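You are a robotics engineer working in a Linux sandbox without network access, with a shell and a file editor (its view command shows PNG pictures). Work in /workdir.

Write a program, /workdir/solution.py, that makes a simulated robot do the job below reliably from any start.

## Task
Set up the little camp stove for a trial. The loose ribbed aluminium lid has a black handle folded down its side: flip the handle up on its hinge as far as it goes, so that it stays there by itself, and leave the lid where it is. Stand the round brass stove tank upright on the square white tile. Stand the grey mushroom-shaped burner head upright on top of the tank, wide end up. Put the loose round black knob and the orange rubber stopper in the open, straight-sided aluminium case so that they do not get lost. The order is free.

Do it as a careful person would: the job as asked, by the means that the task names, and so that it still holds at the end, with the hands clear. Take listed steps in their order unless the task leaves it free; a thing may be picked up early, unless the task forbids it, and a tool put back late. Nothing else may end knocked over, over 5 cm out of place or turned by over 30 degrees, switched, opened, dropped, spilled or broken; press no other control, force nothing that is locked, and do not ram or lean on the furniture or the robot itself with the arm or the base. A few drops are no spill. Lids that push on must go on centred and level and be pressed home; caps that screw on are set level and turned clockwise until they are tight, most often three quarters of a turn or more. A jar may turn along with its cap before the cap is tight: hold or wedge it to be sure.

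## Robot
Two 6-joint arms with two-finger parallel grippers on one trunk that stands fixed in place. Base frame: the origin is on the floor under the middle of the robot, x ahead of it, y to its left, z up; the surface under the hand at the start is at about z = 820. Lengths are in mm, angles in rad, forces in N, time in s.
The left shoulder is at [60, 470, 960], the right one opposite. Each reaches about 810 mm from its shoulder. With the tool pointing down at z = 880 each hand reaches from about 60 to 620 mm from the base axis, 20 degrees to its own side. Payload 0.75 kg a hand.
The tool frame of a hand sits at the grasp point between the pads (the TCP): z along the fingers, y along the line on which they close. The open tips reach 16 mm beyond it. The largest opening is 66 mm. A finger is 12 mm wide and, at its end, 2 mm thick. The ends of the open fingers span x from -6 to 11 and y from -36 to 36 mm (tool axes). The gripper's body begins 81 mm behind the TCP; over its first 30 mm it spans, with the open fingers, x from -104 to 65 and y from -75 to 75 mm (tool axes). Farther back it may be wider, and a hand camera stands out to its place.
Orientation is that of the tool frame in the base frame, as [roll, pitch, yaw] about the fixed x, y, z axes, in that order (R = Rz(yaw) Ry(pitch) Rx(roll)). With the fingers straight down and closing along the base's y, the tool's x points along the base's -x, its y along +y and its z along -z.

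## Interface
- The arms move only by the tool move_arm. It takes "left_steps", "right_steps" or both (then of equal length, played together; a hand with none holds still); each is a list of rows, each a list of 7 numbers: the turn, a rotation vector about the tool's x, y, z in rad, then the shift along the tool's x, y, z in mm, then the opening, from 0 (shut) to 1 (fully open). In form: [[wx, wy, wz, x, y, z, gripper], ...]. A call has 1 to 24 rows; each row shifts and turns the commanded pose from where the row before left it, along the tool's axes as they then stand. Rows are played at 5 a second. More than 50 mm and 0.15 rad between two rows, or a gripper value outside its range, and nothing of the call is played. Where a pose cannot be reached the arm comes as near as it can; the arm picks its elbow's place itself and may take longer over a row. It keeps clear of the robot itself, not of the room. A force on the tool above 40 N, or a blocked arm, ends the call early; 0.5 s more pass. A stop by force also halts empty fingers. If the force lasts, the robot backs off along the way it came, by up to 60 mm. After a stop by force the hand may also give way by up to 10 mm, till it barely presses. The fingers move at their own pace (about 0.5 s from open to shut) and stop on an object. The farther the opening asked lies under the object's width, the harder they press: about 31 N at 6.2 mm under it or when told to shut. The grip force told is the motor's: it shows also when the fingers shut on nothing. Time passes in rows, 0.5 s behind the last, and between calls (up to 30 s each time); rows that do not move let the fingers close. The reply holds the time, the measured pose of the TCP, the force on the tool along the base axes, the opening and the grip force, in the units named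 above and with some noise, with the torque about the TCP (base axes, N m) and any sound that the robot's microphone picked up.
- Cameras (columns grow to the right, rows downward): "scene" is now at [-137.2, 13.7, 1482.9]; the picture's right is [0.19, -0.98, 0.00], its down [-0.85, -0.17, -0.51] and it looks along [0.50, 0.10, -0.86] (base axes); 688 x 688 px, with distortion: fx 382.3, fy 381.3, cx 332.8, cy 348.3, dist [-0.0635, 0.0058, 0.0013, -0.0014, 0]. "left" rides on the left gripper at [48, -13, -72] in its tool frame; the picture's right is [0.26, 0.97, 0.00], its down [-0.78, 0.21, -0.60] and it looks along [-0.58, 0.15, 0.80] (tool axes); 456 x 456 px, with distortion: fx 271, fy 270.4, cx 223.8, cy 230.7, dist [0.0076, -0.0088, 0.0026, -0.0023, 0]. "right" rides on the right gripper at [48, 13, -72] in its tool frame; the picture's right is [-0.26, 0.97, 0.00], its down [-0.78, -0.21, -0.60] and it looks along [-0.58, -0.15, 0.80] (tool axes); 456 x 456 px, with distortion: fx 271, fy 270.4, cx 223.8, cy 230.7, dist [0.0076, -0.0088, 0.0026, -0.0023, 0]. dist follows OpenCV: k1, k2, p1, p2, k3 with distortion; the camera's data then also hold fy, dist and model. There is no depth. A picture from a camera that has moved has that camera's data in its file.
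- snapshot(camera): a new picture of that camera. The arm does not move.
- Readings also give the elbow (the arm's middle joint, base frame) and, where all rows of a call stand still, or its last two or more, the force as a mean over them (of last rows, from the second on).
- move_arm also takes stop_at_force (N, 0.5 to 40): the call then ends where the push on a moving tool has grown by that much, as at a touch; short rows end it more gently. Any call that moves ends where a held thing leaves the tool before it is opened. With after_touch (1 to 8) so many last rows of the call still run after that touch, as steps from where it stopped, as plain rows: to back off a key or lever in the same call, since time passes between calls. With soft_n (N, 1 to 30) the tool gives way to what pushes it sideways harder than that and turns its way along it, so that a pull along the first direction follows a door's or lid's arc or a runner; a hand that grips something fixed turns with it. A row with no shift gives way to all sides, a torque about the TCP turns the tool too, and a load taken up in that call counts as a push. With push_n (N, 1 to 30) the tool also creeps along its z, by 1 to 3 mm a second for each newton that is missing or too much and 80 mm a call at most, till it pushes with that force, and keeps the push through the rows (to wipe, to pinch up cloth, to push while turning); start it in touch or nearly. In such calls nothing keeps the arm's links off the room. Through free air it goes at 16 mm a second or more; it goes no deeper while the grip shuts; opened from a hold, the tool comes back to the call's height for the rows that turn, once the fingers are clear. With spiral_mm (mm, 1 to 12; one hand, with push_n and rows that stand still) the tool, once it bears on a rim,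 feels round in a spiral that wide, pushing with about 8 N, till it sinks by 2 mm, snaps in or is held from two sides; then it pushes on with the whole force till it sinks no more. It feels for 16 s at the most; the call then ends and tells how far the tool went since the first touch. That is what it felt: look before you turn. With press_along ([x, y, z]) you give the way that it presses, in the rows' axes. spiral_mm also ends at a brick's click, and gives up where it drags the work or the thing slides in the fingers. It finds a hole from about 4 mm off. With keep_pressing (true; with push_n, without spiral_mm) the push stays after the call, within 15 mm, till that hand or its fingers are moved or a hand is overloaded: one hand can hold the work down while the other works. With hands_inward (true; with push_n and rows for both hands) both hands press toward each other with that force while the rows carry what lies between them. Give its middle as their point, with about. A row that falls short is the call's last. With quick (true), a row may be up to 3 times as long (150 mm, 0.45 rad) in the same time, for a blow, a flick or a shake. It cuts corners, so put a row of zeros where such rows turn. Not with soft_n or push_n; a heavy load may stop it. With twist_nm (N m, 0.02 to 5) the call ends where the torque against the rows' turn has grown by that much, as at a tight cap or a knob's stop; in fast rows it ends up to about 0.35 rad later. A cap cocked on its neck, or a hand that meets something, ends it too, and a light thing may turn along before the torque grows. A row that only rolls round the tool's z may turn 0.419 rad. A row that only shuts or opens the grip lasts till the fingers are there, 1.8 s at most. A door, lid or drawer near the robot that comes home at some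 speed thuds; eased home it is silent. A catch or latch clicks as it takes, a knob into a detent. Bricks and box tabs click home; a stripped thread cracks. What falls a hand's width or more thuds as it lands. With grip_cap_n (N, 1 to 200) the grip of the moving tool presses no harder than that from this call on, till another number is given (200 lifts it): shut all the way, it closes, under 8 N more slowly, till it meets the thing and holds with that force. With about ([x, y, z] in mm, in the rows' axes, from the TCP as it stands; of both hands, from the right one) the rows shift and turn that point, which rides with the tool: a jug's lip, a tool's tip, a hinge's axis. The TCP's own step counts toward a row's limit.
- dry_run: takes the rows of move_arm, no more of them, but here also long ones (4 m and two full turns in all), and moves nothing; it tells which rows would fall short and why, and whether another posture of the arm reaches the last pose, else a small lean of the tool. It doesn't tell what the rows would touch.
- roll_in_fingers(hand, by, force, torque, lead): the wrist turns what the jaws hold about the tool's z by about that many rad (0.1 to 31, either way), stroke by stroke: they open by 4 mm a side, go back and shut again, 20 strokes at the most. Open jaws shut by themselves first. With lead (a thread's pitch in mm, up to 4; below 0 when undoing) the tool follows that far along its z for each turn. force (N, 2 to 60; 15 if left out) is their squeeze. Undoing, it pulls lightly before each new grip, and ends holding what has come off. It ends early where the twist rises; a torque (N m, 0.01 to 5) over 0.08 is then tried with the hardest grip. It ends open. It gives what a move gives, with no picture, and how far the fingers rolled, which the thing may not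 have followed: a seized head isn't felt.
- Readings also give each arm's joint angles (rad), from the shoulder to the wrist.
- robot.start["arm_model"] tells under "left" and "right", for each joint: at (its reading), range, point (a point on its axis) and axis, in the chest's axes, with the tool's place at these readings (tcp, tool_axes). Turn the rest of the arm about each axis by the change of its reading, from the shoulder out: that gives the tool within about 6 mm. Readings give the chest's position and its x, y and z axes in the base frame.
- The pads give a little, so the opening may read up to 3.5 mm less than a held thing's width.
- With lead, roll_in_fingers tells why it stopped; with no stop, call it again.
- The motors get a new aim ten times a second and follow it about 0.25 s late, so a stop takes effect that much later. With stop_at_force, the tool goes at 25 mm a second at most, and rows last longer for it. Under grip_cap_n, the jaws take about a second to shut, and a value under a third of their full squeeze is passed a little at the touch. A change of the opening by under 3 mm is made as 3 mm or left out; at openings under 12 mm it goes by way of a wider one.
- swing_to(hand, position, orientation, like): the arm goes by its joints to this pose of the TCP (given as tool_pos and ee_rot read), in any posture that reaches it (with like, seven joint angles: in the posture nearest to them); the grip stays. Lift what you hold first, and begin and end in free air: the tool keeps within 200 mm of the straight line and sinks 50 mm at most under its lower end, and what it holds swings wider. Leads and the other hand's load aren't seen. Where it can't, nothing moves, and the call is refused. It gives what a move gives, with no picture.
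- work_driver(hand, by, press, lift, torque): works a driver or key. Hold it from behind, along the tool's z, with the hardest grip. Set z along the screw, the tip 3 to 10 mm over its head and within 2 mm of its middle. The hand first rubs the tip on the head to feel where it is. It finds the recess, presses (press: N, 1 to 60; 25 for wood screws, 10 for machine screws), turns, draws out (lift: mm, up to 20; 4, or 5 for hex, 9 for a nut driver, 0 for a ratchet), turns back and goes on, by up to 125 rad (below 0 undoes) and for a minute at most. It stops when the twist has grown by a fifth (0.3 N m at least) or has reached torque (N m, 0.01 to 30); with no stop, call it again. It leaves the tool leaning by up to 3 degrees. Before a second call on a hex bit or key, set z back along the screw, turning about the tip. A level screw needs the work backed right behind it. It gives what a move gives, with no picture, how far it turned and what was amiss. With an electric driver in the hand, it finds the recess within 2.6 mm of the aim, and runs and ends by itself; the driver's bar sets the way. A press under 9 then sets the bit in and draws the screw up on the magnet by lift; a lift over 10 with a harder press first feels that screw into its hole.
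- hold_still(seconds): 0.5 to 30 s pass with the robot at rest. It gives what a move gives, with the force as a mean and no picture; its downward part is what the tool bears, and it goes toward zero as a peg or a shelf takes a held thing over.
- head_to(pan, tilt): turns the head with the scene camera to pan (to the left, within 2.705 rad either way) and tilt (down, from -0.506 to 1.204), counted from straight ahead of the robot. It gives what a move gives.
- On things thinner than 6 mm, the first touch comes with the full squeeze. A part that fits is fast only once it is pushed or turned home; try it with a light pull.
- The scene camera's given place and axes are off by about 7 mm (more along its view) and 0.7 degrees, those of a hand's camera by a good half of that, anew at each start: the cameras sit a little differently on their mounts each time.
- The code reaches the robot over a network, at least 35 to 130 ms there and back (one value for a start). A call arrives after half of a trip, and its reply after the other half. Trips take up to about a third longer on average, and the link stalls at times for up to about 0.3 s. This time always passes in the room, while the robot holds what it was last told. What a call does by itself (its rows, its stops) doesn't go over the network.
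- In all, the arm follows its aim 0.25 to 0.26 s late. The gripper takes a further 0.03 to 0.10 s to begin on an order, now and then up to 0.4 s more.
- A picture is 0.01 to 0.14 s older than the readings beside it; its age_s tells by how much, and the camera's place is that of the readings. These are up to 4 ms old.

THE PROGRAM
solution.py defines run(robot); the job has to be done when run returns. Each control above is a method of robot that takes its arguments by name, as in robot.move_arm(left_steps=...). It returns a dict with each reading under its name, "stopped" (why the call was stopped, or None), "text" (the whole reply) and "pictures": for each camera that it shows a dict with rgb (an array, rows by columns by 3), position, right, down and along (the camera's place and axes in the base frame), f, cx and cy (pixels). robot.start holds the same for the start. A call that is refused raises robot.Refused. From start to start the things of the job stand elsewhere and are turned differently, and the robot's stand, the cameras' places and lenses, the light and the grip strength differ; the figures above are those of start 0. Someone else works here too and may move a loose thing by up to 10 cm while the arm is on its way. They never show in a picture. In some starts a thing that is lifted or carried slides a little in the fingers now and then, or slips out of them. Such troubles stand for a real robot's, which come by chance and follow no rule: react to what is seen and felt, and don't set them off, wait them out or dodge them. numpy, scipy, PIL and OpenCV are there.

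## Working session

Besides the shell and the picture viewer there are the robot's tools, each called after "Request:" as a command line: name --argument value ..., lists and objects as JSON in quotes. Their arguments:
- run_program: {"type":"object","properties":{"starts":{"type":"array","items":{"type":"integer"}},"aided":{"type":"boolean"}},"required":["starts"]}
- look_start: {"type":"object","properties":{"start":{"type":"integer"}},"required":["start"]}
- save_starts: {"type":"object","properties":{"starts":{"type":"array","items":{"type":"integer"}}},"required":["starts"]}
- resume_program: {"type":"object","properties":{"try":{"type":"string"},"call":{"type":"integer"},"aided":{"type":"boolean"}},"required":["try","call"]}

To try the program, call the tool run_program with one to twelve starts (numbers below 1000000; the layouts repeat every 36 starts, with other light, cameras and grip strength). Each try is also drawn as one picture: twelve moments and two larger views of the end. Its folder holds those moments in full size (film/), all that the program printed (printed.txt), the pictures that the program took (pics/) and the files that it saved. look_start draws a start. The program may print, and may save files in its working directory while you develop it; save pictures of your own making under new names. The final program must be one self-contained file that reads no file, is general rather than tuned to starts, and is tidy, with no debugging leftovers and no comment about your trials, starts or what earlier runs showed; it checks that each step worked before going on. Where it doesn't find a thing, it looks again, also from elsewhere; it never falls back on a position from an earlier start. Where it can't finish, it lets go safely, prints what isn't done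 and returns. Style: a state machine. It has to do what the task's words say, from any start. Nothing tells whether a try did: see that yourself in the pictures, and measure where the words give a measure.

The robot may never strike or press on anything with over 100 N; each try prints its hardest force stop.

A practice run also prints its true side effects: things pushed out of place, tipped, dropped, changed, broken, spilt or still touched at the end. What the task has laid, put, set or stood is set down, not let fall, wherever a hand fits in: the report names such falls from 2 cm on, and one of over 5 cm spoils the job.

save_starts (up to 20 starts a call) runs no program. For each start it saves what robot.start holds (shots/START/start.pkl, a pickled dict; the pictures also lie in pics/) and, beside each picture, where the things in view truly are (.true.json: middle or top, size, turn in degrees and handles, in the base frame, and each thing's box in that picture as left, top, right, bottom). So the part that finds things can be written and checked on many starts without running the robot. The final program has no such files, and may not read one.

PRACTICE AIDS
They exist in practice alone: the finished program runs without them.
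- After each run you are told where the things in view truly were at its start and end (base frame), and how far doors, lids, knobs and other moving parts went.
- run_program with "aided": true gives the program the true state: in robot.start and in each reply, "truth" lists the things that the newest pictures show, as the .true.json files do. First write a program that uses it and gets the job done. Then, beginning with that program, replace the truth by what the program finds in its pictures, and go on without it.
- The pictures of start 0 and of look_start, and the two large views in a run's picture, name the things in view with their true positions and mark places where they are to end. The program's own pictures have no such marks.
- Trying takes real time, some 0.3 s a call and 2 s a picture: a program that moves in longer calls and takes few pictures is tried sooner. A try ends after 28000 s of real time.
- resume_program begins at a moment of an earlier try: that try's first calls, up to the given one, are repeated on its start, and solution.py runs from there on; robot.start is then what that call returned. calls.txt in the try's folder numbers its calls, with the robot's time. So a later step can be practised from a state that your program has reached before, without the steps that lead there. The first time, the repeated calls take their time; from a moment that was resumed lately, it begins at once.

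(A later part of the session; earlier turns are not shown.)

```bash
cd /workdir && wc -l src/*.py && cat src/c_arm.py
```

```text
  372 src/a_shapes.py
  182 src/b_picture.py
  246 src/c_arm.py
  249 src/d_world.py
  236 src/e_plans.py
  366 src/f_job.py
 1651 total
# ---------------------------------------------------------------- arms

class Trouble(Exception):
    """A step did not work; the job goes on from a fresh look."""


def lofted(step, across, *sections):
    """Points over the sides of a solid, from its sections (z, x0, x1, y0, y1) in falling z."""
    sections = np.array(sections, float)
    z = np.linspace(sections[0, 0], sections[-1, 0], 2 + int(np.ptp(sections[:, 0]) / step))
    x0, x1, y0, y1 = (np.interp(-z, -sections[:, 0], column) for column in sections.T[1:])
    square = grid(*[np.linspace(0, 1, across)] * 2)
    u, v = square[(abs(square - 0.5) > 0.49).any(1)].T[:, :, None]
    return np.stack([x0 + u * (x1 - x0), y0 + v * (y1 - y0), z + 0 * u], -1).reshape(-1, 3)


def paired(points, gap):
    """The points of one finger, measured from its pad, for both fingers."""
    one = points + [0, gap / 2, 0]
    return [one, one * [1, -1, 1]]


TIP = np.array([3.0, 0.0, 16.4])
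WIDEST = 66.0
WEDGE = (16.4, -1.8, 7.9, 0, 2.3), (-35, -20.5, 18.3, 5, 24), (-57, -28.5, 18, 7, 25)
KNUCKLE = (-35, 0, 18.3, 5, 24), (-42, 0, 24, 6, 25), (-54, 0, 25, 7, 25), (-66, -20, 20, 7, 25)
FINGER = [np.r_[lofted(3.5, 2, *WEDGE), lofted(12, 3, *WEDGE)], lofted(4, 2, *KNUCKLE)]
FINGER_EDGES = [np.linspace((8.4, 3.37, 13.84), (15.57, 18.48, -21.41), 24),
                np.linspace((-2.76, 0.18, 13.79), (-21.07, 5.25, -36.71), 24),
                np.linspace((5.95, -0.09, 16.38), (0.14, -0.09, 16.43), 6)]
PALM = np.r_[lofted(30, 9, (-81, -25, 25, -75, 75), (-111, -25, 25, -75, 75)),
             lofted(35, 4, (-100, -104, -58, -24, 24), (-135, -104, -58, -24, 24)),
             lofted(40, 3, (-115, -40, 40, -40, 40), (-235, -35, 35, -35, 35))]
CAMERA_BOX = lofted(25, 5, (-68, 43, 67, -12, 12), (-92, 43, 67, -12, 12))


class Arm:
    """An arm with its hand and camera. Its error is what the readings miss: six joint offsets, a
    shift of the base, and a last nudge of the hand that changes with posture and load."""
    REACH = 584.0  # from the shoulder to the wrist
    WRIST = 200.0  # from the wrist to the grasp point
    ROLL = 2.6

    def __init__(self, robot, side):
        self.robot, self.side = robot, side
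        model, chest = robot.start["arm_model"][side], np.array(robot.start["chest position"])
        self.joints = [i for i, axis in enumerate(model["axis"]) if any(axis)]
        self.zero = np.array(model["at"])[self.joints]
        self.axes = unit(np.array(model["axis"])[self.joints])
        self.points = np.array(model["point"])[self.joints] + chest
        self.tool = Pose(model["tcp"] + chest, squared_up(np.array(model["tool_axes"]).T))
        self.shoulder = self.points[1]
        self.error = np.zeros(15)
        self.trail = self.wound = np.zeros(6)  # the command's lead: for friction, and beyond that
        self.opening, self.held = WIDEST, None
        self.read(robot.start)
        self.q_seen = self.q
        told = Picture(robot.start["pictures"][side]).told
        self.mount = self.told_mount = self.chain(self.q)[0].inverse() @ told
        self.mount_cov = None

    def read(self, reply):
        axes = Rotation.from_euler("xyz", reply[f"{self.side}_ee_rot"]).as_matrix()
        angles = np.array(reply[f"{self.side}_joint angles"])[self.joints]
        self.q = self.solve(Pose(reply[f"{self.side}_tool_pos"], axes), angles, np.zeros(15))
        self.gap = reply[f"{self.side}_finger_gap"]

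    def chain(self, q):
        """The tool's pose at joint angles q, how each joint nudges it, and the joints' places."""
        link, axes, points = Pose(np.zeros(3)), [], []
        for axis, point, R in zip(self.axes, self.points, turn(self.axes * (q - self.zero)[:, None])):
            axes.append(link.R @ axis)
            points.append(link.out(point))
            link = link @ Pose(point - R @ point, R)
        tool = link @ self.tool
        return tool, np.c_[np.cross(axes, tool.p - points), axes].T, np.array(points)

    def hand_at(self, q, error):
        """The hand's true pose, and how each part of the error nudges it."""
        tool, jacobian, _ = self.chain(q + error[:6])
        return tool.shifted(error[6:9]).nudged(error[9:]), np.c_[jacobian, np.eye(6, 3), np.eye(6)]

    @property
    def hand(self):
        return self.hand_at(self.q, self.error)[0]

    def solve(self, goal, q, error):
        scale = np.repeat([1.0, self.WRIST], 3)
        for _ in range(30):
            hand, jacobian = self.hand_at(q, error)
            miss = scale * np.r_[goal.p - hand.p, turn_of(goal.R @ hand.R.T)]
            if norm(miss) < 0.02:
                break
            rows = scale[:, None] * jacobian[:, :6]
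            step = np.linalg.solve(rows.T @ rows + 10 * np.eye(6), rows.T @ miss)
            q = q + step * min(1, 0.4 / abs(step).max())
        return q

    def stretch(self, places, axes):
        return norm(places - self.WRIST * axes[..., 2] - self.shoulder)

    def radial(self, places):
        return bearing(places - self.shoulder)

    def reachable(self, pose):
        """The pose, drawn level towards the shoulder as far as the reach demands."""
        wrist = pose.p - self.WRIST * pose.R[:, 2] - self.shoulder
        level = np.sqrt(max(self.REACH ** 2 - wrist[2] ** 2, 0))
        return pose.shifted(-unit(wrist * [1, 1, 0]) * over(norm(wrist[:2]), level))

    def cloud(self, gap):
        """Points over the hand, in its own frame."""
        camera = CAMERA_BOX + [0, self.told_mount.p[1], 0]
        return np.concatenate([*paired(np.concatenate(FINGER), gap), PALM, camera])

    def balls(self):
        """Balls that cover the arm and the hand: middles and radii."""
        shoulder, elbow, wrist = self.chain(self.q + self.error[:6])[2][[1, 2, 4]]
        links = np.r_[np.linspace(shoulder, elbow, 12), np.linspace(elbow, wrist, 12)]
        hand = self.hand.out(self.cloud(self.gap)[::3])
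        sizes = np.where(self.hand.into(hand)[:, 2] < -60, 20, 6)
        return np.r_[links, hand], np.r_[np.full(len(links), 45), sizes]

    # ---- motion

    def line(self, start, goal, pace):
        """Poses along a straight way, eased at both ends, at most pace mm apart."""
        ends = np.array([np.r_[pose.p, hand_angles(pose.R)] for pose in (start, goal)])
        ends[:, 3] = wrapped(ends[:, 3] - self.radial(ends[:, :3]))
        span = ends[1] - ends[0]
        turning = norm(span[3:]) + abs(np.diff(self.radial(ends[:, :3]))[0])
        count = int(1.5 * max(norm(span[:3]) / pace, turning / 0.11)) + 1
        t = np.linspace(0, 1, count + 1)[1:, None]
        way = ends[0] + t * t * (3 - 2 * t) * span
        axes = hand_axes(way[:, 3] + self.radial(way[:, :3]), way[:, 4], way[:, 5])
        return [self.reachable(Pose(place, R)) for place, R in zip(way[:, :3], axes)]

    def play(self, steps, **options):
        rows = [[float(v) for v in (*turn_of(step.R), *step.p, self.opening / WIDEST)] for step in steps]
        for first in range(0, len(rows), 24):
            reply = self.robot.move_arm(**{f"{self.side}_steps": rows[first:first + 24]}, **options)
            self.read(reply)
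            if reply["stopped"]:
                self.trail = self.wound = np.zeros(6)
                raise Trouble(f"the {self.side} arm stopped: {reply['stopped']}")
            if self.held and not self.grips(self.held):
                raise Trouble(f"the {self.held.name} has slipped from the fingers")

    def grips(self, thing):
        return thing.hold.width - 7 < self.gap < thing.hold.width + 3

    def friction(self, pose):
        """How far each joint trails its command; the shoulder does so more the farther it reaches."""
        out = norm((pose.p - self.WRIST * pose.R[:, 2] - self.shoulder)[:2])
        return np.array([1.5, 3 + out / 30, 5, 1.8, 2.5, 1.3]) / 1000

    def follow(self, path, **options):
        """Takes the true hand along a path; each joint's command leads by what it trails."""
        before, q, trail = self.q, self.q, self.trail
        commands = [self.chain(q + trail)[0]]
        for pose in path:
            step, most = self.solve(pose, q, self.error) - q, self.friction(pose)
            q, trail = q + step, np.clip(trail + step * most / 0.0012, -most, most)
            commands.append(self.chain(q + trail)[0])
        self.play([a.inverse() @ b for a, b in zip(commands, commands[1:] + commands[-1:])], **options)
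        lead = q + trail - self.q
        moving = (self.q - before) * np.sign(lead) > 0.001
        self.trail = np.where(moving, np.sign(lead) * most, np.clip(lead, -most, most))
        self.wound = (self.wound + lead - self.trail) * np.exp(-(norm(self.q - before) / 0.1) ** 2)

    def go(self, goal, pace=30, within=4.0, tries=3):
        """Goes straight to a pose and corrects what friction leaves. Returns the last miss."""
        goal, miss = self.reachable(goal), np.inf
        for left in range(tries, -1, -1):
            self.follow(self.line(self.hand, goal, pace))
            before, miss = miss, norm(goal.p - self.hand.p)
            overshot = miss > before + 2
            if miss < within or left == 1 and not overshot:
                break
        return miss

    def ease(self):
        """Takes the command back to where the joints are, so that the motors stop straining."""
        step = self.chain(self.q + self.trail + self.wound)[0].inverse() @ self.chain(self.q)[0]
        self.trail = self.wound = np.zeros(6)
        self.play([step])

    def open_to(self, opening):
        self.opening = min(opening, WIDEST)
        self.play([Pose(np.zeros(3))] * 3)

    # ---- what the hand's camera shows of the hand itself

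    def finger_edges(self, eye):
        points, normals = [], []
        for line in FINGER_EDGES:
            for edge, inside in zip(paired(line, self.gap), paired(np.array([-5, 8, -30]), self.gap)):
                normal = unit(np.cross(edge[-1] - edge[0], eye - edge))
                points.append(edge)
                normals.append(normal * np.sign(((edge - inside) * normal).sum(1))[:, None])
        return np.concatenate(points), np.concatenate(normals)

    def find_mount(self, picture):
        """Fits the camera's place on the hand to the edges of the empty fingers."""
        picture.pose = self.mount
        points, normals = self.finger_edges(self.mount.p)
        if self.mount_cov is None:
            shifts = grid(*[np.linspace(-15, 15, 27)] * 3)
            scores = sum(picture.darker_inside(points - shifts[:, None], normals, apart) for apart in (1.5, 3))
            self.mount = self.mount.shifted(shifts[(scores.mean(1) - 0.0002 * norm(shifts) ** 2).argmax()])
            self.mount_cov = np.diag([2.5] * 3 + [0.004] * 3) ** 2

        def measure(change, spread):
            picture.pose = self.mount.nudged(change)
            edges = picture.edges(points, normals, spread)
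            return [(-nudge_rows(points, edges.gains, picture.pose.p), edges)]

        change, self.mount_cov = refine(self.mount_cov, measure, (2.5, 1.5, 1, 1))
        self.mount = self.mount.nudged(change)

    def mask_fingers(self, picture):
        for part in FINGER:
            for finger in paired(part, self.gap):
                picture.mask_hull(self.mount.into(finger))

    def find_grip(self, picture):
        """Fits the held thing's pose in the hand; seeks it wider if it has slid. Tells success."""
        thing, picture.pose = self.held, self.mount
        grip, support = picture.fit(thing, thing.grip, [2, 1, 2, 0.02, 0.06, 0.02])
        if support < 0.6:
            points, normals, _ = picture.outline(thing, thing.grip)

            def cost(slides):
                axes = turn(slides[:, 3:] * [0, 1, 0])
                moved = carried(points - thing.grip.p, thing.grip.p + slides[:, :3], axes)
                return -picture.edge_score(picture.project(moved), normals)

            slide = minimise(cost, [-15, -1, -6, -0.5], [15, 1, 22, 0.5])[1]
            slid = thing.grip.nudged(np.r_[slide[:3], 0, slide[3], 0])
            grip, support = max((grip, support), picture.fit(thing, slid, [4, 1, 4, 0.03, 0.15, 0.03]),
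                                key=lambda fit: fit[1])
        if support > 0.45:
            thing.grip = grip
        return support > 0.45
```

```bash
cd /workdir && cat src/f_job.py
```

```text
# ---------------------------------------------------------------- the job

class Job:
    """The state machine: each state does one step, checks it, and returns the next state."""
    MOST_STEPS = 400
    MOST_TROUBLES = 20
    MOST_TRIES = 8  # at any one thing

    def __init__(self, robot):
        self.robot, self.world = robot, World(robot)
        self.things, self.planner = self.world.things, Planner(self.world)
        self.arm = self.thing = self.plan = self.settings = None
        self.steps = self.troubles = self.setbacks = self.strokes_home = 0
        self.tries, self.searches = Counter(), Counter()
        self.strap_seen = self.handle_open = False

    def run(self):
        state = self.begin
        while state and self.steps < 2 * self.MOST_STEPS:
            self.steps += 1
            try:
                state = state()
            except (Trouble, self.robot.Refused) as trouble:
                print(f"{state.__name__}: {trouble}")
                self.troubles += 1
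                state = self.recover
        for name in self.undone():
            print(f"not done: the {name} is not seen in its place ({GOALS[name]})")
        if not self.handle_open:
            print("not done: the lid's handle is not seen at its stop")

    # ---- helpers

    def look(self, *needed):
        """Looks with the working hand, which must see these things."""
        picture = self.world.look(self.arm.side)
        for thing in needed:
            if thing not in self.world.seen:
                raise Trouble(f"the {thing.name} is not seen")
        return picture

    def travel(self, arm, goal, within=4.0):
        pace = 18 if arm.held else 32
        *corners, goal = self.planner.way(arm, goal)
        for corner in corners:
            if norm(corner.p - arm.hand.p) > 5 and norm(corner.p - goal.p) > 5:
                arm.go(corner, pace, within=8, tries=2)
        arm.go(goal, pace, within)

    def back_off(self, first, then):
        """Draws the hand back along its fingers, slowly at first."""
        back = -self.arm.hand.R[:, 2]
        self.arm.go(self.arm.hand.shifted(back * first), 8, tries=1)
        self.arm.go(self.arm.hand.shifted(back * then), 20, tries=1)

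    def park(self, arm):
        place = np.array([240, np.sign(arm.shoulder[1]) * 430, TABLE + 240])
        if norm(arm.hand.p - place) > 60:
            self.arm, arm.opening = arm, WIDEST
            self.travel(arm, Pose(place, hand_axes(arm.radial(place))), within=20)

    def work_with(self, arm, opening):
        self.park(self.planner.other(arm))
        self.arm, arm.opening = arm, opening

    def take_view(self, view):
        self.work_with(view.arm, WIDEST)
        self.travel(view.arm, view.pose, within=8)
        return self.look()

    def measure_strap(self, picture):
        """The handle counts as open once it has been swung home and is then seen to be there."""
        lid, searches = self.things["lid"], [(0.12, 0.2, 0.31), (0.25, 2, 0.37), (np.pi, 2, 0.43)]
        self.strap_seen = lid in self.world.seen and self.world.find_strap(picture, searches)
        near = lid.shape.opened > Lid.STOP - 0.035 * min(self.strokes_home, 3)
        self.handle_open = self.strap_seen and self.strokes_home > 0 and near
        return self.strap_seen

    def home_in(self, target, back, within, look):
        """Brings the hand to target() shifted by back, looking anew till it is there."""
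        for _ in range(4):
            before = self.arm.reachable(target().shifted(back))
            if self.arm.go(before, 10, within) > 8:
                raise Trouble("the hand is held up")
            look()
            after = self.arm.reachable(target().shifted(back))
            if norm(after.p - before.p) > 15:
                raise Trouble("something has moved")
            miss = after.p - self.arm.hand.p
            if norm(np.cross(miss, unit(back))) < 1.5 * within and norm(miss) < 4:
                return

    def placed(self, name):
        thing, goal = self.things[name], self.things[GOALS[name]]
        if thing.missing or thing.holder or not goal.pose:
            return False
        if goal.name == "case":
            return thing.inside(goal)
        return thing.upright and thing.rests_on(goal) and thing.apart(goal) < {"tank": 12, "head": 4}[name]

    def undone(self):
        return [name for name in GOALS if not self.placed(name)]

    def grasp_pose(self):
        return Pose(*grasp_poses(self.thing, *self.plan.angles))

    def place_pose(self):
        return Pose(*place_poses(self.plan, self.thing, self.thing.grip, self.settings))

    def pinch_pose(self):
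        return pinch_pose(self.thing, *self.plan.angles)

    # ---- states: looking and choosing

    def begin(self):
        for camera in ("scene", "left", "right"):
            self.world.look(camera, self.robot.start["pictures"][camera])
        return self.survey

    def survey(self):
        for arm in self.world.arms.values():
            self.park(arm)
        picture = self.world.look("scene")
        if not self.handle_open:
            self.measure_strap(picture)
        if self.planner.front == np.inf and self.world.resting:
            self.planner.front = min(thing.pose.p[0] for thing in self.world.resting)
        return self.choose

    def choose(self):
        if self.troubles >= self.MOST_TROUBLES or self.steps >= self.MOST_STEPS:
            return self.finish
        for self.thing in self.things.values():
            if self.thing.missing and self.searches[self.thing] < 2:
                return self.search
        undone = self.undone()
        moves = [(name, GOALS[name]) for name in undone if GOALS[name] not in undone]
        if "tank" in undone and not self.things["tank"].missing and not self.tries["clear"]:
            moves.append(("head", None))
        for name, goal in moves:
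            self.thing, goal = self.things[name], self.things.get(goal)
            if self.thing.missing or goal and goal.missing or self.tries[name] >= self.MOST_TRIES:
                continue
            self.plan = self.planner.move(self.thing, goal)
            if self.plan:
                self.tries[name if goal else "clear"] += 1
                return self.approach
        self.thing = self.things["lid"]
        if self.handle_open or self.thing.missing or self.tries["lid"] >= self.MOST_TRIES:
            return self.finish
        return self.view_handle

    def finish(self):
        for arm in self.world.arms.values():
            self.park(arm)

    def search(self):
        """Looks for a missing thing with the hands: where it was, in the case, and all over."""
        thing = self.thing
        self.searches[thing] += 1
        points = [other.pose.p for other in (thing, self.things["case"]) if other.pose]
        for number, point in enumerate([*points, *grid([330, 480], [300, 100, -100, -280], [TABLE])]):
            view = self.planner.view(np.r_[point[:2], TABLE], 260, 0.1 if number < len(points) else 0.45)
            if view:
                self.take_view(view)
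            if not thing.missing:
                self.searches[thing] = 0
                return self.choose
            thing.dropped = True
        return self.survey

    # ---- states: moving a thing

    def approach(self):
        arm, thing, planned = self.plan.arm, self.thing, self.grasp_pose()
        self.work_with(arm, Planner.opening(thing))
        back, self.setbacks = -planned.R[:, 2], 0
        clear = (thing.top - planned.out(TIP)[2]) / back[2]
        self.travel(arm, planned.shifted(back * (clear + 75)))
        self.look(thing)
        if norm(self.grasp_pose().p - planned.p) > 15:
            raise Trouble(f"the {thing.name} has moved")
        if thing.lying:
            self.plan.angles[0] += wrapped(2 * (bearing(thing.pose.R[:, 2]) - self.plan.angles[0])) / 2
        self.home_in(self.grasp_pose, back * (clear + 30), 2.5, lambda: self.look(thing))
        within = 0.7 if arm.opening < thing.hold.width + 10 else 1.3
        self.home_in(self.grasp_pose, back * min(clear + 6, 34), within, lambda: self.look(thing))
        return self.grasp

    def grasp(self):
        arm, thing = self.arm, self.thing
        if arm.go(self.grasp_pose(), 8, within=1.3, tries=4) > 4.5:
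            raise Trouble(f"the fingers do not get round the {thing.name}")
        arm.open_to(0)
        if not arm.grips(thing):
            raise Trouble(f"the fingers have not closed on the {thing.name}")
        thing.grip = arm.hand.inverse() @ thing.pose
        thing.grip.p[1] = 0
        arm.held, thing.holder = thing, arm
        arm.go(arm.hand.shifted(UP * 15), 8)
        self.look(thing)
        return self.carry

    def carry(self):
        arm, thing, goal = self.arm, self.thing, self.plan.goal
        self.settings = self.planner.place(self.plan, thing, thing.grip)[1]
        planned = self.place_pose()
        back = -planned.R[:, 2] * 90 if self.planner.in_case(goal) else UP * 30
        self.travel(arm, planned.shifted(back))
        self.look_at_load()
        if norm(self.place_pose().p - planned.p) > 15:
            raise Trouble("something has moved")
        return self.set_down

    def look_at_load(self):
        """Sees the held thing and its goal. Deep in the case, the case may be out of view."""
        goal, case = self.plan.goal, self.things["case"]
        if not goal:
            self.look()
        elif not self.planner.in_case(goal):
            self.look(self.thing, goal)
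        elif self.arm.hand.p[2] > case.top + 15:
            self.look(self.thing, case)
        else:
            self.look(self.thing)

    def set_down(self):
        arm, thing, goal = self.arm, self.thing, self.plan.goal
        if self.planner.in_case(goal):
            self.settings = self.planner.place(self.plan, thing, thing.grip)[1]
            for height in (65, 30, 12):
                self.home_in(self.place_pose, -self.place_pose().R[:, 2] * height, 1.0 + height / 60, self.look_at_load)
            miss = arm.go(self.place_pose(), 5, within=1.2)
        else:
            self.home_in(self.place_pose, UP * 8, 0.7 if goal and goal.name == "tank" else 2.0, self.look_at_load)
            miss = arm.go(self.place_pose().shifted(-UP), 5, within=1.5)
        thing.pose = arm.hand @ thing.grip
        if miss > 6 and not (self.planner.in_case(goal) and thing.base < goal.floor + 15):
            raise Trouble(f"the {thing.name} does not come down to its place")
        return self.release

    def release(self):
        arm, thing, goal = self.arm, self.thing, self.plan.goal
        gap = max(arm.gap, thing.hold.width - 1.5)
        arm.ease()
        thing.pose = arm.hand @ thing.grip
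        arm.held = thing.holder = None
        self.world.put(thing, thing.settled(goal.floor if goal else TABLE), 4)
        thing.missing = True
        if self.planner.in_case(goal):
            self.world.loosen(self.things["case"], 2)
            self.open_in_case(gap)
        else:
            arm.open_to(gap + 14)
        self.back_off(30, 55)
        arm.open_to(WIDEST)
        self.look()
        return self.survey

    def open_in_case(self, gap):
        """Opens as far as the case's wall allows, a little higher up if the fingers bear on it."""
        arm = self.arm
        for _ in range(4):
            arm.open_to(gap + Planner.RELEASE)
            free = arm.gap > arm.opening - 1
            if not free:
                arm.open_to(0)
            arm.go(arm.hand.shifted(-arm.hand.R[:, 2] * (7 if free else 4)), 5, within=2, tries=2)
            if free:
                break
        arm.open_to(gap + Planner.RELEASE + 3.5)

    # ---- states: the handle

    def view_handle(self):
        """Measures the strap's angle from the side, unless it is still folded, and plans a stroke."""
        lid, shape = self.thing, self.thing.shape
        self.tries["lid"] += 1
        if self.tries["lid"] == 1 and self.strap_seen and shape.opened < 0.1:
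            shape.opened = 0.0
        else:
            for offsets in ([-0.3, 0, 0.3], [0.6], [-0.6], [np.pi / 2]):
                middle = (lid.pose @ shape.hinge(shape.opened)).out(shape.HOOK * 0.6)
                view = self.planner.view(middle, 175, 0.85, bearing(lid.pose.R[:, 1]) + grid([0, np.pi], offsets).sum(1))
                if view and self.measure_strap(self.take_view(view)):
                    break
            else:
                raise Trouble("the handle is not seen")
        self.plan = None if self.handle_open else self.planner.stroke()
        return self.pinch if self.plan else self.survey

    def look_at_strap(self):
        self.world.find_strap(self.look(self.thing), [(0.15, 0, 0.3)])

    def pinch(self):
        arm, back = self.plan.arm, -self.pinch_pose().R[:, 2]
        self.work_with(arm, 40)
        self.travel(arm, self.pinch_pose().shifted(back * 60))
        self.look_at_strap()
        arm.opening = 24
        self.home_in(self.pinch_pose, back * 16, 1.3, self.look_at_strap)
        if arm.go(self.pinch_pose(), 6, within=1.5) > 5:
            raise Trouble("the fingers do not get round the handle")
        arm.open_to(0)
        if not 1 < arm.gap < 14:
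            raise Trouble("the fingers have not closed on the handle")
        return self.swing

    def swing(self):
        """Turns the strap about its hinge, lets the lid settle, and lets go by degrees."""
        arm, lid = self.arm, self.thing
        path = swung(lid, arm.hand, self.plan.swing, 2 + int(self.plan.swing / 0.05))
        self.world.loosen(lid, 6)
        arm.follow(path[1:])
        if arm.gap < 1:
            raise Trouble("the handle has slipped from the fingers")
        lid.shape.opened = min(lid.shape.opened + self.plan.swing, Lid.STOP)
        self.strokes_home += self.plan.last
        arm.go(path[-1].shifted(-UP * 3), 3, tries=1)
        for opening in (7, 13, 24):
            arm.open_to(opening)
        self.back_off(20, 25)
        return self.survey

    # ---- state: after any trouble

    def recover(self):
        """With a thing still in the hand, tries again, then sets it down on the bench instead.
        Else lets go, draws the hand back and starts from a fresh look."""
        arm = self.arm
        if not arm:
            return self.survey
        arm.read(self.robot.hold_still(seconds=0.5))
        thing, self.setbacks = arm.held, self.setbacks + 1
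        if thing and arm.grips(thing):
            if self.setbacks > 4:
                return self.lower
            self.back_off(10, 50 if arm.hand.p[2] < TABLE + 110 else 0)
            self.look()
            self.world.look("scene")
            if self.setbacks > 2 or self.plan.goal and self.plan.goal.missing:
                self.plan = self.plan._replace(goal=None)
            return self.carry
        if thing:
            arm.held = thing.holder = None
            thing.missing = thing.dropped = True
        if arm.gap > max(arm.opening, 0) + 1:
            arm.open_to(arm.gap + 6)
        if arm.hand.p[2] < TABLE + 130:
            self.back_off(25, 45)
        return self.survey

    def lower(self):
        """The last resort: lowers the held thing till it touches, to let it go there."""
        arm, thing = self.arm, self.thing
        thing.pose = arm.hand @ thing.grip
        self.plan = self.plan._replace(goal=None)
        try:
            arm.follow(arm.line(arm.hand, arm.hand.shifted(UP * (TABLE - thing.base)), 6), stop_at_force=20)
        except Trouble as trouble:
            print(f"lower: {trouble}")
        return self.release


def run(robot):
    Job(robot).run()
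```

```bash
cd /workdir && cat src/e_plans.py src/d_world.py
```

```text
# ---------------------------------------------------------------- plans

Move = namedtuple("Move", "cost arm angles goal up")
Stroke = namedtuple("Stroke", "cost arm angles swing last")
View = namedtuple("View", "cost arm pose")


def grasp_poses(thing, yaw, lean):
    """The hand's places and axes for taking a thing with these angles."""
    axes = hand_axes(yaw, lean)
    pad = thing.pose.out(UP * (thing.hold.height - thing.shape.height / 2))
    pad[2] = max(pad[2], thing.base + thing.hold.depth + 6)
    return pad - axes @ (TIP - UP * thing.hold.depth), axes


def place_poses(move, thing, grip, settings):
    """The hand's places and axes for setting a thing down on the move's goal, or on the bench.
    Settings are rows of x, y, drop, the hand's roll, and two angles by which the thing tilts."""
    x, y, drop, roll, lean, side = settings.T
    up = DOWN @ grip.R @ move.up
    level = turn(unit(np.cross(up, UP)) * np.arccos(np.clip(up[2], -1, 1))) @ DOWN
    seat = np.r_[move.goal.pose.p[:2], move.goal.floor] if move.goal else UP * TABLE
    middles = seat + np.stack([x, y, drop], -1)
    axes = hand_axes(move.arm.radial(middles) + roll, lean, side) @ DOWN @ level
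    middles[..., 2] += thing.shape.middle_height(np.arccos(np.clip((axes @ grip.R)[..., 2, 2], -1, 1)))
    return middles - axes @ grip.p, axes


def pinch_pose(lid, yaw, lean):
    """The hand's pose with its fingertips astride the strap's hook; the angles are the lid's."""
    shape, axes = lid.shape, lid.pose.R @ turn([0, lean, 0]) @ hand_axes(yaw)
    depth = min(3.3 + 10 * shape.opened, 6)
    return Pose(lid.pose.out(shape.hinge(shape.opened).out(shape.HOOK)) - axes @ (TIP - UP * depth), axes)


def swung(lid, pose, swing, count):
    """The poses that a hand goes through as it turns about the strap's hinge. They rise a little,
    as a hinge that is pressed down would tip the lid along with the strap."""
    grip = (lid.pose @ lid.shape.hinge(0)).inverse() @ pose
    return [(lid.pose @ lid.shape.hinge(share * swing) @ grip).shifted(UP * min(4 * share, 2))
            for share in np.linspace(0, 1, count)]


def crowding(room, wanted=12.0):
    return 10 * (over(wanted, room) / wanted) ** 2 + 8 * over(2.5, room)


def cheapest(plans):
    return min((plan for plan in plans if plan.cost < Planner.LIMIT), key=lambda plan: plan.cost, default=None)


class Planner:
    """Chooses arms, angles and ways by the cost of reach and of crowding."""
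    LEANS = (-0.8, -0.3, -0.15, 0.0, 0.15, 0.3, 0.45, 0.6, 0.8)
    RELAY = 9.0  # the cost of setting a thing down on the bench and taking it anew
    STACK = 20.0  # the cost of putting the stopper on the knob rather than beside it
    LIMIT = 110.0
    RELEASE = 4.0  # how far the fingers open in the case

    def __init__(self, world):
        self.world, self.things = world, world.things
        self.front = np.inf  # the bench is known to reach this near

    def other(self, arm):
        return next(other for other in self.world.arms.values() if other is not arm)

    def room(self, points, ignore=()):
        """For each set of points, how near it comes to the resting things."""
        room, low, high = np.full(len(points), 60.0), points.min(0), points.max(0)
        for thing in self.world.resting:
            near = thing.distance(np.clip(thing.pose.p, low, high)) < 60
            if thing not in ignore and near.any():
                room = np.minimum(room, thing.distance(points[:, near]).min(1))
        return room

    def strain(self, arm, places, axes, points):
        """The cost of reaching far, of a bent or twisted wrist, of grazing the bench, and of
        nearing what may lie behind the job."""
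        stretch, radial = arm.stretch(places, axes), arm.radial(places)
        roll, tilt = abs(wrapped(hand_yaw(axes) - radial)), np.arccos(np.clip(-axes[:, 2, 2], -1, 1))
        inwards = -np.sin(tilt) * np.cos(bearing(axes[..., 2]) - radial)
        behind = max(thing.pose.p[0] for thing in self.world.resting) + 60
        return (over(stretch, 545) ** 2 / 250 + 4 * over(stretch, arm.REACH - 5)
                + 0.3 * roll ** 2 + 12 * tilt ** 2 + 200 * over(tilt, 0.88)
                + 150 * over(inwards, 0.35) + 60 * over(roll + tilt, arm.ROLL + 0.3)
                + 8 * over(TABLE + 3, points[..., 2].min(1)) + over(points[..., 0].max(1), behind) / 10)

    def trouble_at(self, arm, poses, cloud, ignore=(), wanted=12.0):
        """The cost of the worst of some poses."""
        places, axes = np.array([pose.p for pose in poses]), np.array([pose.R for pose in poses])
        points = carried(cloud, places, axes)
        return (self.strain(arm, places, axes, points) + crowding(self.room(points, ignore), wanted)).max()

    def in_case(self, thing):
        case = self.things["case"]
        return bool(thing and thing.pose and case.pose and (thing is case or thing.inside(case)))

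    @staticmethod
    def opening(thing):
        return min(thing.hold.width + 20, WIDEST)

    def grasps(self, arm, thing):
        """For each lean the best way to take the thing: (cost, yaw, lean)."""
        yaws = arm.radial(thing.pose.p) + np.linspace(-arm.ROLL, arm.ROLL, 41)
        if thing.lying:
            yaws = bearing(thing.pose.R[:, 2]) + np.array([0, np.pi])
        cloud, case = arm.cloud(self.opening(thing)), self.things["case"]
        under = [other for other in self.world.resting if thing.rests_on(other)]
        for lean in self.LEANS:
            places, axes = grasp_poses(thing, yaws, lean)
            points = carried(cloud, places, axes)
            room = self.room(points, [thing, self.things["tile"], *under])
            if self.in_case(thing):
                room = np.minimum(room, self.room_in_case(points))
            costs = self.strain(arm, places, axes, points) + crowding(room)
            for best in np.argsort(costs)[:2 if thing.lying else 1]:
                yield costs[best], yaws[best], lean

    def room_in_case(self, points):
        """For each set of points, how near it comes to the case's wall."""
        case = self.things["case"]
        radius, above = norm(points[..., :2] - case.pose.p[:2]), points[..., 2] - case.top
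        wall = np.where(above < 0, BORE - radius, np.hypot(over(BORE, radius), above))
        return np.where(radius > case.shape.radius + 25, 25, wall).min(1)

    def place(self, move, thing, grip):
        """The best way to set a held thing down: (cost, settings for place_poses)."""
        arm, goal, case, tile = move.arm, move.goal, self.things["case"], self.things["tile"]
        cloud = arm.cloud(thing.hold.width + (self.RELEASE if self.in_case(goal) else 12))
        body = grip.out(thing.shape.skin)
        if self.in_case(goal):  # the thing comes in along the fingers
            body = np.concatenate([body - UP * back for back in (0, 6, 12)])
        first = not any(self.in_case(other) for other in self.world.resting if other not in (case, thing))

        def cost(settings):
            places, axes = place_poses(move, thing, grip, settings)
            points, skin = carried(cloud, places, axes), carried(body, places, axes)
            middles, total = places + axes @ grip.p, self.strain(arm, places, axes, points)
            if self.in_case(goal):
                both = np.concatenate([points, skin], 1)
                wall, fall = self.room_in_case(both), middles[:, 2] - goal.floor - thing.shape.height / 2
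                return (total + crowding(wall + 1, 8) + 15 * over(1.0, wall)
                        + crowding(self.room(both, [thing, goal, case]) + 1, 6)
                        + fall / 3 + 3 * over(fall, 14.5) + 15 * norm(settings[:, 4:]) ** 2
                        + first * over(20, norm(settings[:, :2])) / 3)
            total += crowding(self.room(points, [thing, goal, tile]))
            if goal:
                return total + crowding(self.room(skin, [thing, goal, tile]), 6)
            taker = arm if thing.fallen else self.other(arm)
            facing = ((axes @ grip.R)[:, :2, 2] * unit(taker.shoulder[:2] - middles[:, :2])).sum(1)
            return (total + crowding(self.room(skin, [thing]), 50) - 8 * thing.fallen * facing
                    + over(taker.stretch(middles, DOWN), 535) ** 2 / 400)

        if self.in_case(goal):
            high = np.array([35, 35, 20, arm.ROLL, 0.4, 0.4] if goal is case else [2, 2, 3, arm.ROLL, 0.3, 0.3])
            return minimise(cost, -high * [1, 1, 0, 1, 1, 1], high, count=120, rounds=14)
        x, y = ((0, 0), (0, 0)) if goal else ((self.front + 25, self.front + 150), (-140, 140))
        return minimise(cost, [x[0], y[0], 0, -arm.ROLL, 0, 0], [x[1], y[1], 0, arm.ROLL, 0, 0],
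                        count=30 if goal else 100, rounds=4)

    def options(self, thing, goal, grip):
        """Where a thing so gripped may go next: (goal, its own direction that is to point up,
        the cost of what then remains to be done)."""
        if thing.fallen:
            flank = unit(np.cross(UP, grip.R[1]))
            if thing.lying:
                yield None, UP, self.RELAY
            yield None, flank if flank @ grip.R[2] < 0 else -flank, 5 * self.RELAY
            return
        knob, up = self.things["knob"], thing.pose.R[2]
        if goal:
            yield goal, up, 0.0
        if self.in_case(goal) and self.in_case(knob) and knob is not thing and not knob.lying:
            yield knob, up, self.STACK
        yield None, up, self.RELAY

    def move(self, thing, goal):
        """The best arm and grasp for bringing a thing to its goal, or a step nearer to it."""
        best = Move(self.LIMIT, None, None, None, None)
        for arm in self.world.arms.values():
            grasps = sorted(self.grasps(arm, thing))
            for cost, *angles in grasps if thing.fallen else grasps[:2]:
                grip = Pose(*grasp_poses(thing, *angles)).inverse() @ thing.pose
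                for to, up, later in self.options(thing, goal, grip):
                    move = Move(cost + later, arm, angles, to, up)
                    if goal and not (to or thing.fallen) and move.cost < best.cost:
                        move = move._replace(cost=move.cost + self.second_leg(self.other(arm), thing, goal))
                    if move.cost < best.cost:
                        move = move._replace(cost=move.cost + self.place(move, thing, grip)[0])
                        best = min(best, move, key=lambda move: move.cost)
        return best if best.arm else None

    def second_leg(self, arm, thing, goal):
        """What it costs the other arm to set the thing on its goal."""
        yaw = bearing(thing.pose.R[:, 2])
        grip = Pose(*grasp_poses(thing, yaw, 0.15)).inverse() @ thing.pose
        return self.place(Move(0, arm, None, goal, thing.pose.R[2]), thing, grip)[0]

    def stroke(self):
        """The best way to swing the strap on; the last stroke goes a little beyond its stop."""
        lid = self.things["lid"]
        rest, strokes = Lid.STOP + 0.04 - lid.shape.opened, []
        for arm in self.world.arms.values():
            for yaw, lean in grid([0, np.pi], [-0.05] if lid.shape.opened < 0.3 else np.arange(-3, 3) / 10):
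                swing, start = min(rest, 0.68 - lean), pinch_pose(lid, yaw, lean)
                strap = start.into((lid.pose @ lid.shape.hinge(lid.shape.opened)).out(lid.shape.strap))
                cloud = np.r_[arm.cloud(26), strap[strap[:, 2] < 22]]
                cost = self.trouble_at(arm, swung(lid, start, swing, 4), cloud, [lid])
                cost += 12 * (swing < rest) + 5 * (yaw == 0)
                strokes.append(Stroke(cost, arm, (yaw, lean), swing, swing == rest))
        return cheapest(strokes)

    def view(self, point, distance, slant, yaws=np.arange(12) * np.pi / 6):
        """The best way to look at a point from so far, and slanting so much from straight above."""
        views = []
        for arm in self.world.arms.values():
            for yaw, lean in grid(yaws, np.clip(slant - np.array([0.65, 0.45, 0.25]), -0.15, 0.5)):
                axes, sight = hand_axes(yaw, lean), hand_axes(yaw, slant)[:, 2]
                pose = Pose(point - distance * sight - axes @ arm.mount.p, axes)
                views.append(View(self.trouble_at(arm, [pose], arm.cloud(WIDEST), wanted=30), arm, pose))
        return cheapest(views)

    def way(self, arm, goal):
        """Corners of the lowest clear way from the hand to a pose: up, across and down."""
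        cloud, margin = arm.cloud(WIDEST)[::2], 25
        if arm.held:
            cloud, margin = np.r_[cloud, arm.held.grip.out(arm.held.shape.skin)], 15
        start = arm.hand
        for height in [*np.arange(min(start.p[2], goal.p[2]), TABLE + 220, 10), TABLE + 220]:
            ends = [arm.reachable(end.shifted(UP * over(height, end.p[2]))) for end in (start, goal)]
            points = np.array([pose.out(cloud) for pose in (ends[0], *arm.line(*ends, 20))])
            if min(self.room(points).min(), points[..., 2].min() - TABLE) > margin:
                break
        return [*ends, goal]


# ---------------------------------------------------------------- the world

Fit = namedtuple("Fit", "change cov support")


class World:
    """What is known of the things, the arms and the scene camera, as one Kalman filter."""
    SCENE_SPREAD = np.r_[7, 7, 7, np.radians([0.8] * 3)]
    ARM_SPREAD = np.r_[np.radians([1.0, 1.3, 0.8, 2.5, 2.5, 2.8]), 3, 3, 3]
    NUDGE_SPREAD = np.r_[1.2, 1.2, 1.2, np.radians([0.3] * 3)]
    ASTRAY_SPREAD = np.r_[4, 4, 2, np.radians([0.3] * 3)]
    BENCH = np.array([[170, -420], [620, 520]])
    SUPPORT = 0.42  # the share of an outline that must lie on edges for a thing to count as seen

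    def __init__(self, robot):
        self.robot, self.things = robot, make_things()
        self.arms = {side: Arm(robot, side) for side in ("left", "right")}
        self.scene_error = np.zeros(6)
        arm = np.r_[self.ARM_SPREAD, self.NUDGE_SPREAD]
        spreads = {"scene": self.SCENE_SPREAD, "left": arm, "right": arm,
                   **{name: np.ones(6) for name in self.things}}
        ends = np.cumsum([len(spread) for spread in spreads.values()])
        self.slots = {name: slice(end - len(spreads[name]), end) for name, end in zip(spreads, ends)}
        self.cov = np.diag(np.concatenate(list(spreads.values())) ** 2)
        self.seen = []

    @property
    def resting(self):
        return [thing for thing in self.things.values() if thing.pose and not thing.holder]

    @property
    def solids(self):
        return [thing for thing in self.things.values() if thing.pose]

    def nudge_slot(self, side):
        return slice(self.slots[side].stop - 6, self.slots[side].stop)

    def put(self, thing, pose, spread):
        """Starts anew on a thing that rests at about this pose."""
        slot = self.slots[thing.name]
        self.cov[slot] = self.cov[:, slot] = 0
        self.cov[slot, slot] = np.diag([spread, spread, 0.1, 0.002, 0.002, 0.15]) ** 2
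        thing.pose = pose

    def loosen(self, thing, by):
        """Allows for a thing's having been nudged."""
        slot = self.slots[thing.name]
        self.cov[slot, slot] += np.diag([by, by, 0, 0, 0, by / 50]) ** 2

    def drift(self, arm):
        """The hand's last nudge fades as the posture changes."""
        keep, slot = 0.95 * np.exp(-norm(arm.q - arm.q_seen) / 0.5), self.nudge_slot(arm.side)
        self.cov[slot] *= keep
        self.cov[:, slot] *= keep
        self.cov[slot, slot] += (1 - keep ** 2) * np.diag(self.NUDGE_SPREAD ** 2)
        arm.error[9:] *= keep
        arm.q_seen = arm.q

    def aim(self, camera, picture, change):
        """Sets the picture's pose for a change of the state. Returns the point about which the
        camera is nudged, and how the state nudges it."""
        slot, jacobian = self.slots[camera], np.zeros((6, len(self.cov)))
        if camera == "scene":
            picture.pose, jacobian[:, slot] = picture.told.nudged(self.scene_error + change[slot]), np.eye(6)
            return picture.pose.p, jacobian
        arm = self.arms[camera]
        hand, jacobian[:, slot] = arm.hand_at(arm.q, arm.error + change[slot])
        picture.pose = hand @ arm.mount
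        return hand.p, jacobian

    def rough_change(self, camera, picture, things):
        """Searches far for the change of a hand's error that lays all things on their images."""
        pivot, jacobian = self.aim(camera, picture, np.zeros(len(self.cov)))
        cov = jacobian @ self.cov @ jacobian.T
        root = np.linalg.cholesky(cov + np.diag([25, 25, 0, 0, 0, 0]))
        models = []
        for thing in things:
            points, normals, _ = picture.outline(thing, thing.pose, self.solids, spacing=9)
            likeness = cv2.GaussianBlur(picture.likeness(thing), (0, 0), 4)
            models.append((thing.pose.out(thing.shape.core[::2]), likeness, points, normals))

        def cost(samples):
            nudges = samples @ root.T
            back, total = turn(-nudges[:, 3:]), 0.01 * (samples ** 2).sum(1)
            places = pivot - (back @ (pivot + nudges[:, :3])[..., None])[..., 0]
            for core, likeness, points, normals in models:
                total -= 0.5 * likeness[picture.index(picture.project(carried(core, places, back)))].mean(1)
                if len(points):
                    total -= picture.edge_score(picture.project(carried(points, places, back)), normals)
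            return total

        sample = minimise(cost, [-3] * 6, [3] * 6, count=800, rounds=14)[1]
        return self.cov @ jacobian.T @ np.linalg.solve(cov, root @ sample)

    def fit(self, camera, picture, things, start=None):
        solids, support = self.solids, {}

        def measure(change, spread):
            pivot, jacobian = self.aim(camera, picture, change)
            for thing in things:
                slot = self.slots[thing.name]
                pose = thing.pose.nudged(change[slot])
                points, normals, _ = picture.outline(thing, pose, solids)
                support[thing] = 0.0
                if len(points) > 8:
                    edges = picture.edges(points, normals, spread, thing.shape.rough)
                    rows = -nudge_rows(points, edges.gains, pivot) @ jacobian
                    rows[:, slot] = nudge_rows(points, edges.gains, pose.p)
                    support[thing] = edges.matched.mean()
                    yield rows, edges

        spreads = (2, 1.3, 1, 1) if camera == "scene" else (4, 3, 2, 1.3, 1, 1)
        return Fit(*refine(self.cov, measure, spreads, start), support)

    def first_fit(self, camera, picture, things):
        """Fits the things; where they match poorly, tries whether the hand is farther off than
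        was thought. Returns the change from which the better fit began, and that fit."""
        fit = self.fit(camera, picture, things)
        if camera == "scene" or not things or np.mean(list(fit.support.values())) > 0.75:
            return None, fit
        cov, slot = self.cov.copy(), self.nudge_slot(camera)
        self.cov[slot, slot] += np.diag(self.ASTRAY_SPREAD ** 2)
        start = self.rough_change(camera, picture, things)
        wide = self.fit(camera, picture, things, start)
        if sum(wide.support.values()) > sum(fit.support.values()) + 0.2 * np.sqrt(len(things)):
            return start, wide
        self.cov = cov
        return None, fit

    def accept(self, camera, picture, fit):
        self.cov = (fit.cov + fit.cov.T) / 2
        self.scene_error += fit.change[self.slots["scene"]]
        for side, arm in self.arms.items():
            arm.error += fit.change[self.slots[side]]
        for thing in self.resting:
            thing.pose = thing.pose.nudged(fit.change[self.slots[thing.name]])
        for thing in fit.support:
            thing.missing = thing.dropped = False
            self.seen.append(thing)
        self.prepare(camera, picture)

    def prepare(self, camera, picture):
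        self.aim(camera, picture, np.zeros(len(self.cov)))
        for arm in self.arms.values():
            if arm.held:
                arm.held.pose = arm.hand @ arm.held.grip

    def floors(self, thing, places):
        """Sorts places by what the thing could rest on there: pairs of height and places."""
        free = np.ones(len(places), bool)
        for other in self.resting:
            if other is thing or other.missing or thing.pose and other.rests_on(thing):
                continue
            apart = norm(places - other.pose.p[:2])
            if other.seat and other.upright and thing.hold:
                yield other.floor, places[apart < other.seat.radius]
            free &= apart > 0.7 * (other.shape.radius + (thing.shape.radius if other.shape.height > 10 else 0))
        yield TABLE, places[free]

    def seek(self, camera, picture, thing, least=0.7):
        """Looks for a thing that may not be where it was thought to be."""
        step = 3.0 if camera == "scene" else 1.5
        places = grid(*(np.arange(low, high, step) for low, high in self.BENCH.T))
        if thing.pose and not thing.dropped:
            places = places[norm(places - thing.pose.p[:2]) < 130]
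        stances = [(yaw, 0.0) for yaw in thing.yaws]
        for tilt in thing.toppled if thing.pose else ():
            stances += [(yaw, tilt) for yaw in np.arange(1 if tilt == np.pi else 24) * np.pi / 12]
        found = sorted((match for floor, some in self.floors(thing, places)
                        for match in picture.search(thing, some, floor, stances)), key=lambda match: -match[0])
        before, cov, trials = thing.pose, self.cov.copy(), []
        riders = [other for other in self.resting if before and other.rests_on(thing)]
        for score, pose in found[:5]:
            if score > max(0.2, 0.6 * found[0][0]):
                self.put(thing, Pose(pose.p, before.R) if before and thing.name == "lid" else pose, 20)
                fit = self.fit(camera, picture, [thing])
                trials.append((fit.support[thing] + 0.3 * score, thing.pose, fit))
        merit, pose, fit = max(trials, key=lambda trial: trial[0], default=(0, None, None))
        if merit < least:
            thing.pose, self.cov = before, cov
            return self.prepare(camera, picture)
        thing.pose = pose
        self.accept(camera, picture, fit)
        for rider in riders:
            self.put(rider, rider.pose.shifted(thing.pose.p - before.p), 3)

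    def look(self, camera, data=None):
        """Takes in a picture. Afterwards, seen lists the things that it showed."""
        picture = Picture(data or self.robot.snapshot(camera=camera)["pictures"][camera])
        self.seen, arm = [], self.arms.get(camera)
        if arm:
            arm.q = arm.solve(picture.told @ arm.told_mount.inverse(), arm.q, np.zeros(15))
            self.drift(arm)
            if arm.gap > 30 and arm.gap > arm.opening - 1:
                arm.find_mount(picture)
            arm.mask_fingers(picture)
            if arm.held and arm.find_grip(picture):
                self.seen.append(arm.held)
        self.prepare(camera, picture)
        for other in self.arms.values():
            if other is not arm:
                picture.mask_balls(*other.balls())
        for thing in self.resting:
            self.loosen(thing, 0.2)
        shares = {thing: picture.outline(thing, thing.pose, self.solids)[2] for thing in self.resting}
        things = [thing for thing, share in shares.items() if share > 0.2 and not thing.dropped]
        start, fit = self.first_fit(camera, picture, things)
        while things and min(fit.support.values()) < self.SUPPORT:
            things.remove(min(things, key=fit.support.get))
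            fit = self.fit(camera, picture, things, start if things else None)
        self.accept(camera, picture, fit)
        for thing, share in shares.items():
            thing.missing |= share > 0.45 and thing not in things
        for thing in self.things.values():
            if thing.missing and not thing.holder:
                self.seek(camera, picture, thing)
            elif thing in things and shares[thing] > 0.45 and fit.support[thing] < 0.68:
                self.seek(camera, picture, thing, least=fit.support[thing] + 0.36)
        return picture

    def find_strap(self, picture, searches):
        """Fits the lid's turn and the strap's angle, and tells whether the strap showed clearly.
        Each search gives how far the two may be off, and the score that it needs."""
        lid = self.things["lid"]
        shape, eye = lid.shape, picture.pose.p

        def cost(samples):
            yaws = turn(samples[:, :1] * UP) @ lid.pose.R
            axes = yaws @ turn(samples[:, 1:] * [0, 1, 0])
            points = carried(shape.strap, lid.pose.p + yaws @ shape.hinge(0).p, axes)
            normals = np.cross(shape.tangents @ axes.swapaxes(1, 2), eye - points)
            normals *= np.sign((normals * (shape.outwards @ axes.swapaxes(1, 2))).sum(2))[..., None]
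            faces = np.cross(shape.tangents, shape.outwards) @ axes.swapaxes(1, 2)
            points += shape.HALF_THICKNESS * faces * np.sign((faces * normals).sum(2))[..., None]
            hidden = shape.hides(lid.pose.into(points.reshape(-1, 3)), lid.pose.into(eye))
            shown = picture.shows(points) & ~hidden.reshape(len(samples), -1)
            return -(picture.darker_inside(points, normals, 1.5) * shown).sum(1) / (shown.sum(1) + 15)

        def match(yaws, angles, needed):
            low, high = np.clip([shape.opened - angles, shape.opened + angles], 0, Lid.STOP + 0.05)
            least, sample = minimise(cost, [-yaws, low], [yaws, high], 150 + int(150 * yaws), 7)
            return -least - needed, *sample

        merit, yaw, opened = max(match(*search) for search in searches)
        if merit > 0:
            lid.pose, shape.opened = lid.pose.nudged([0, 0, 0, 0, 0, yaw]), opened
        return merit > 0
```

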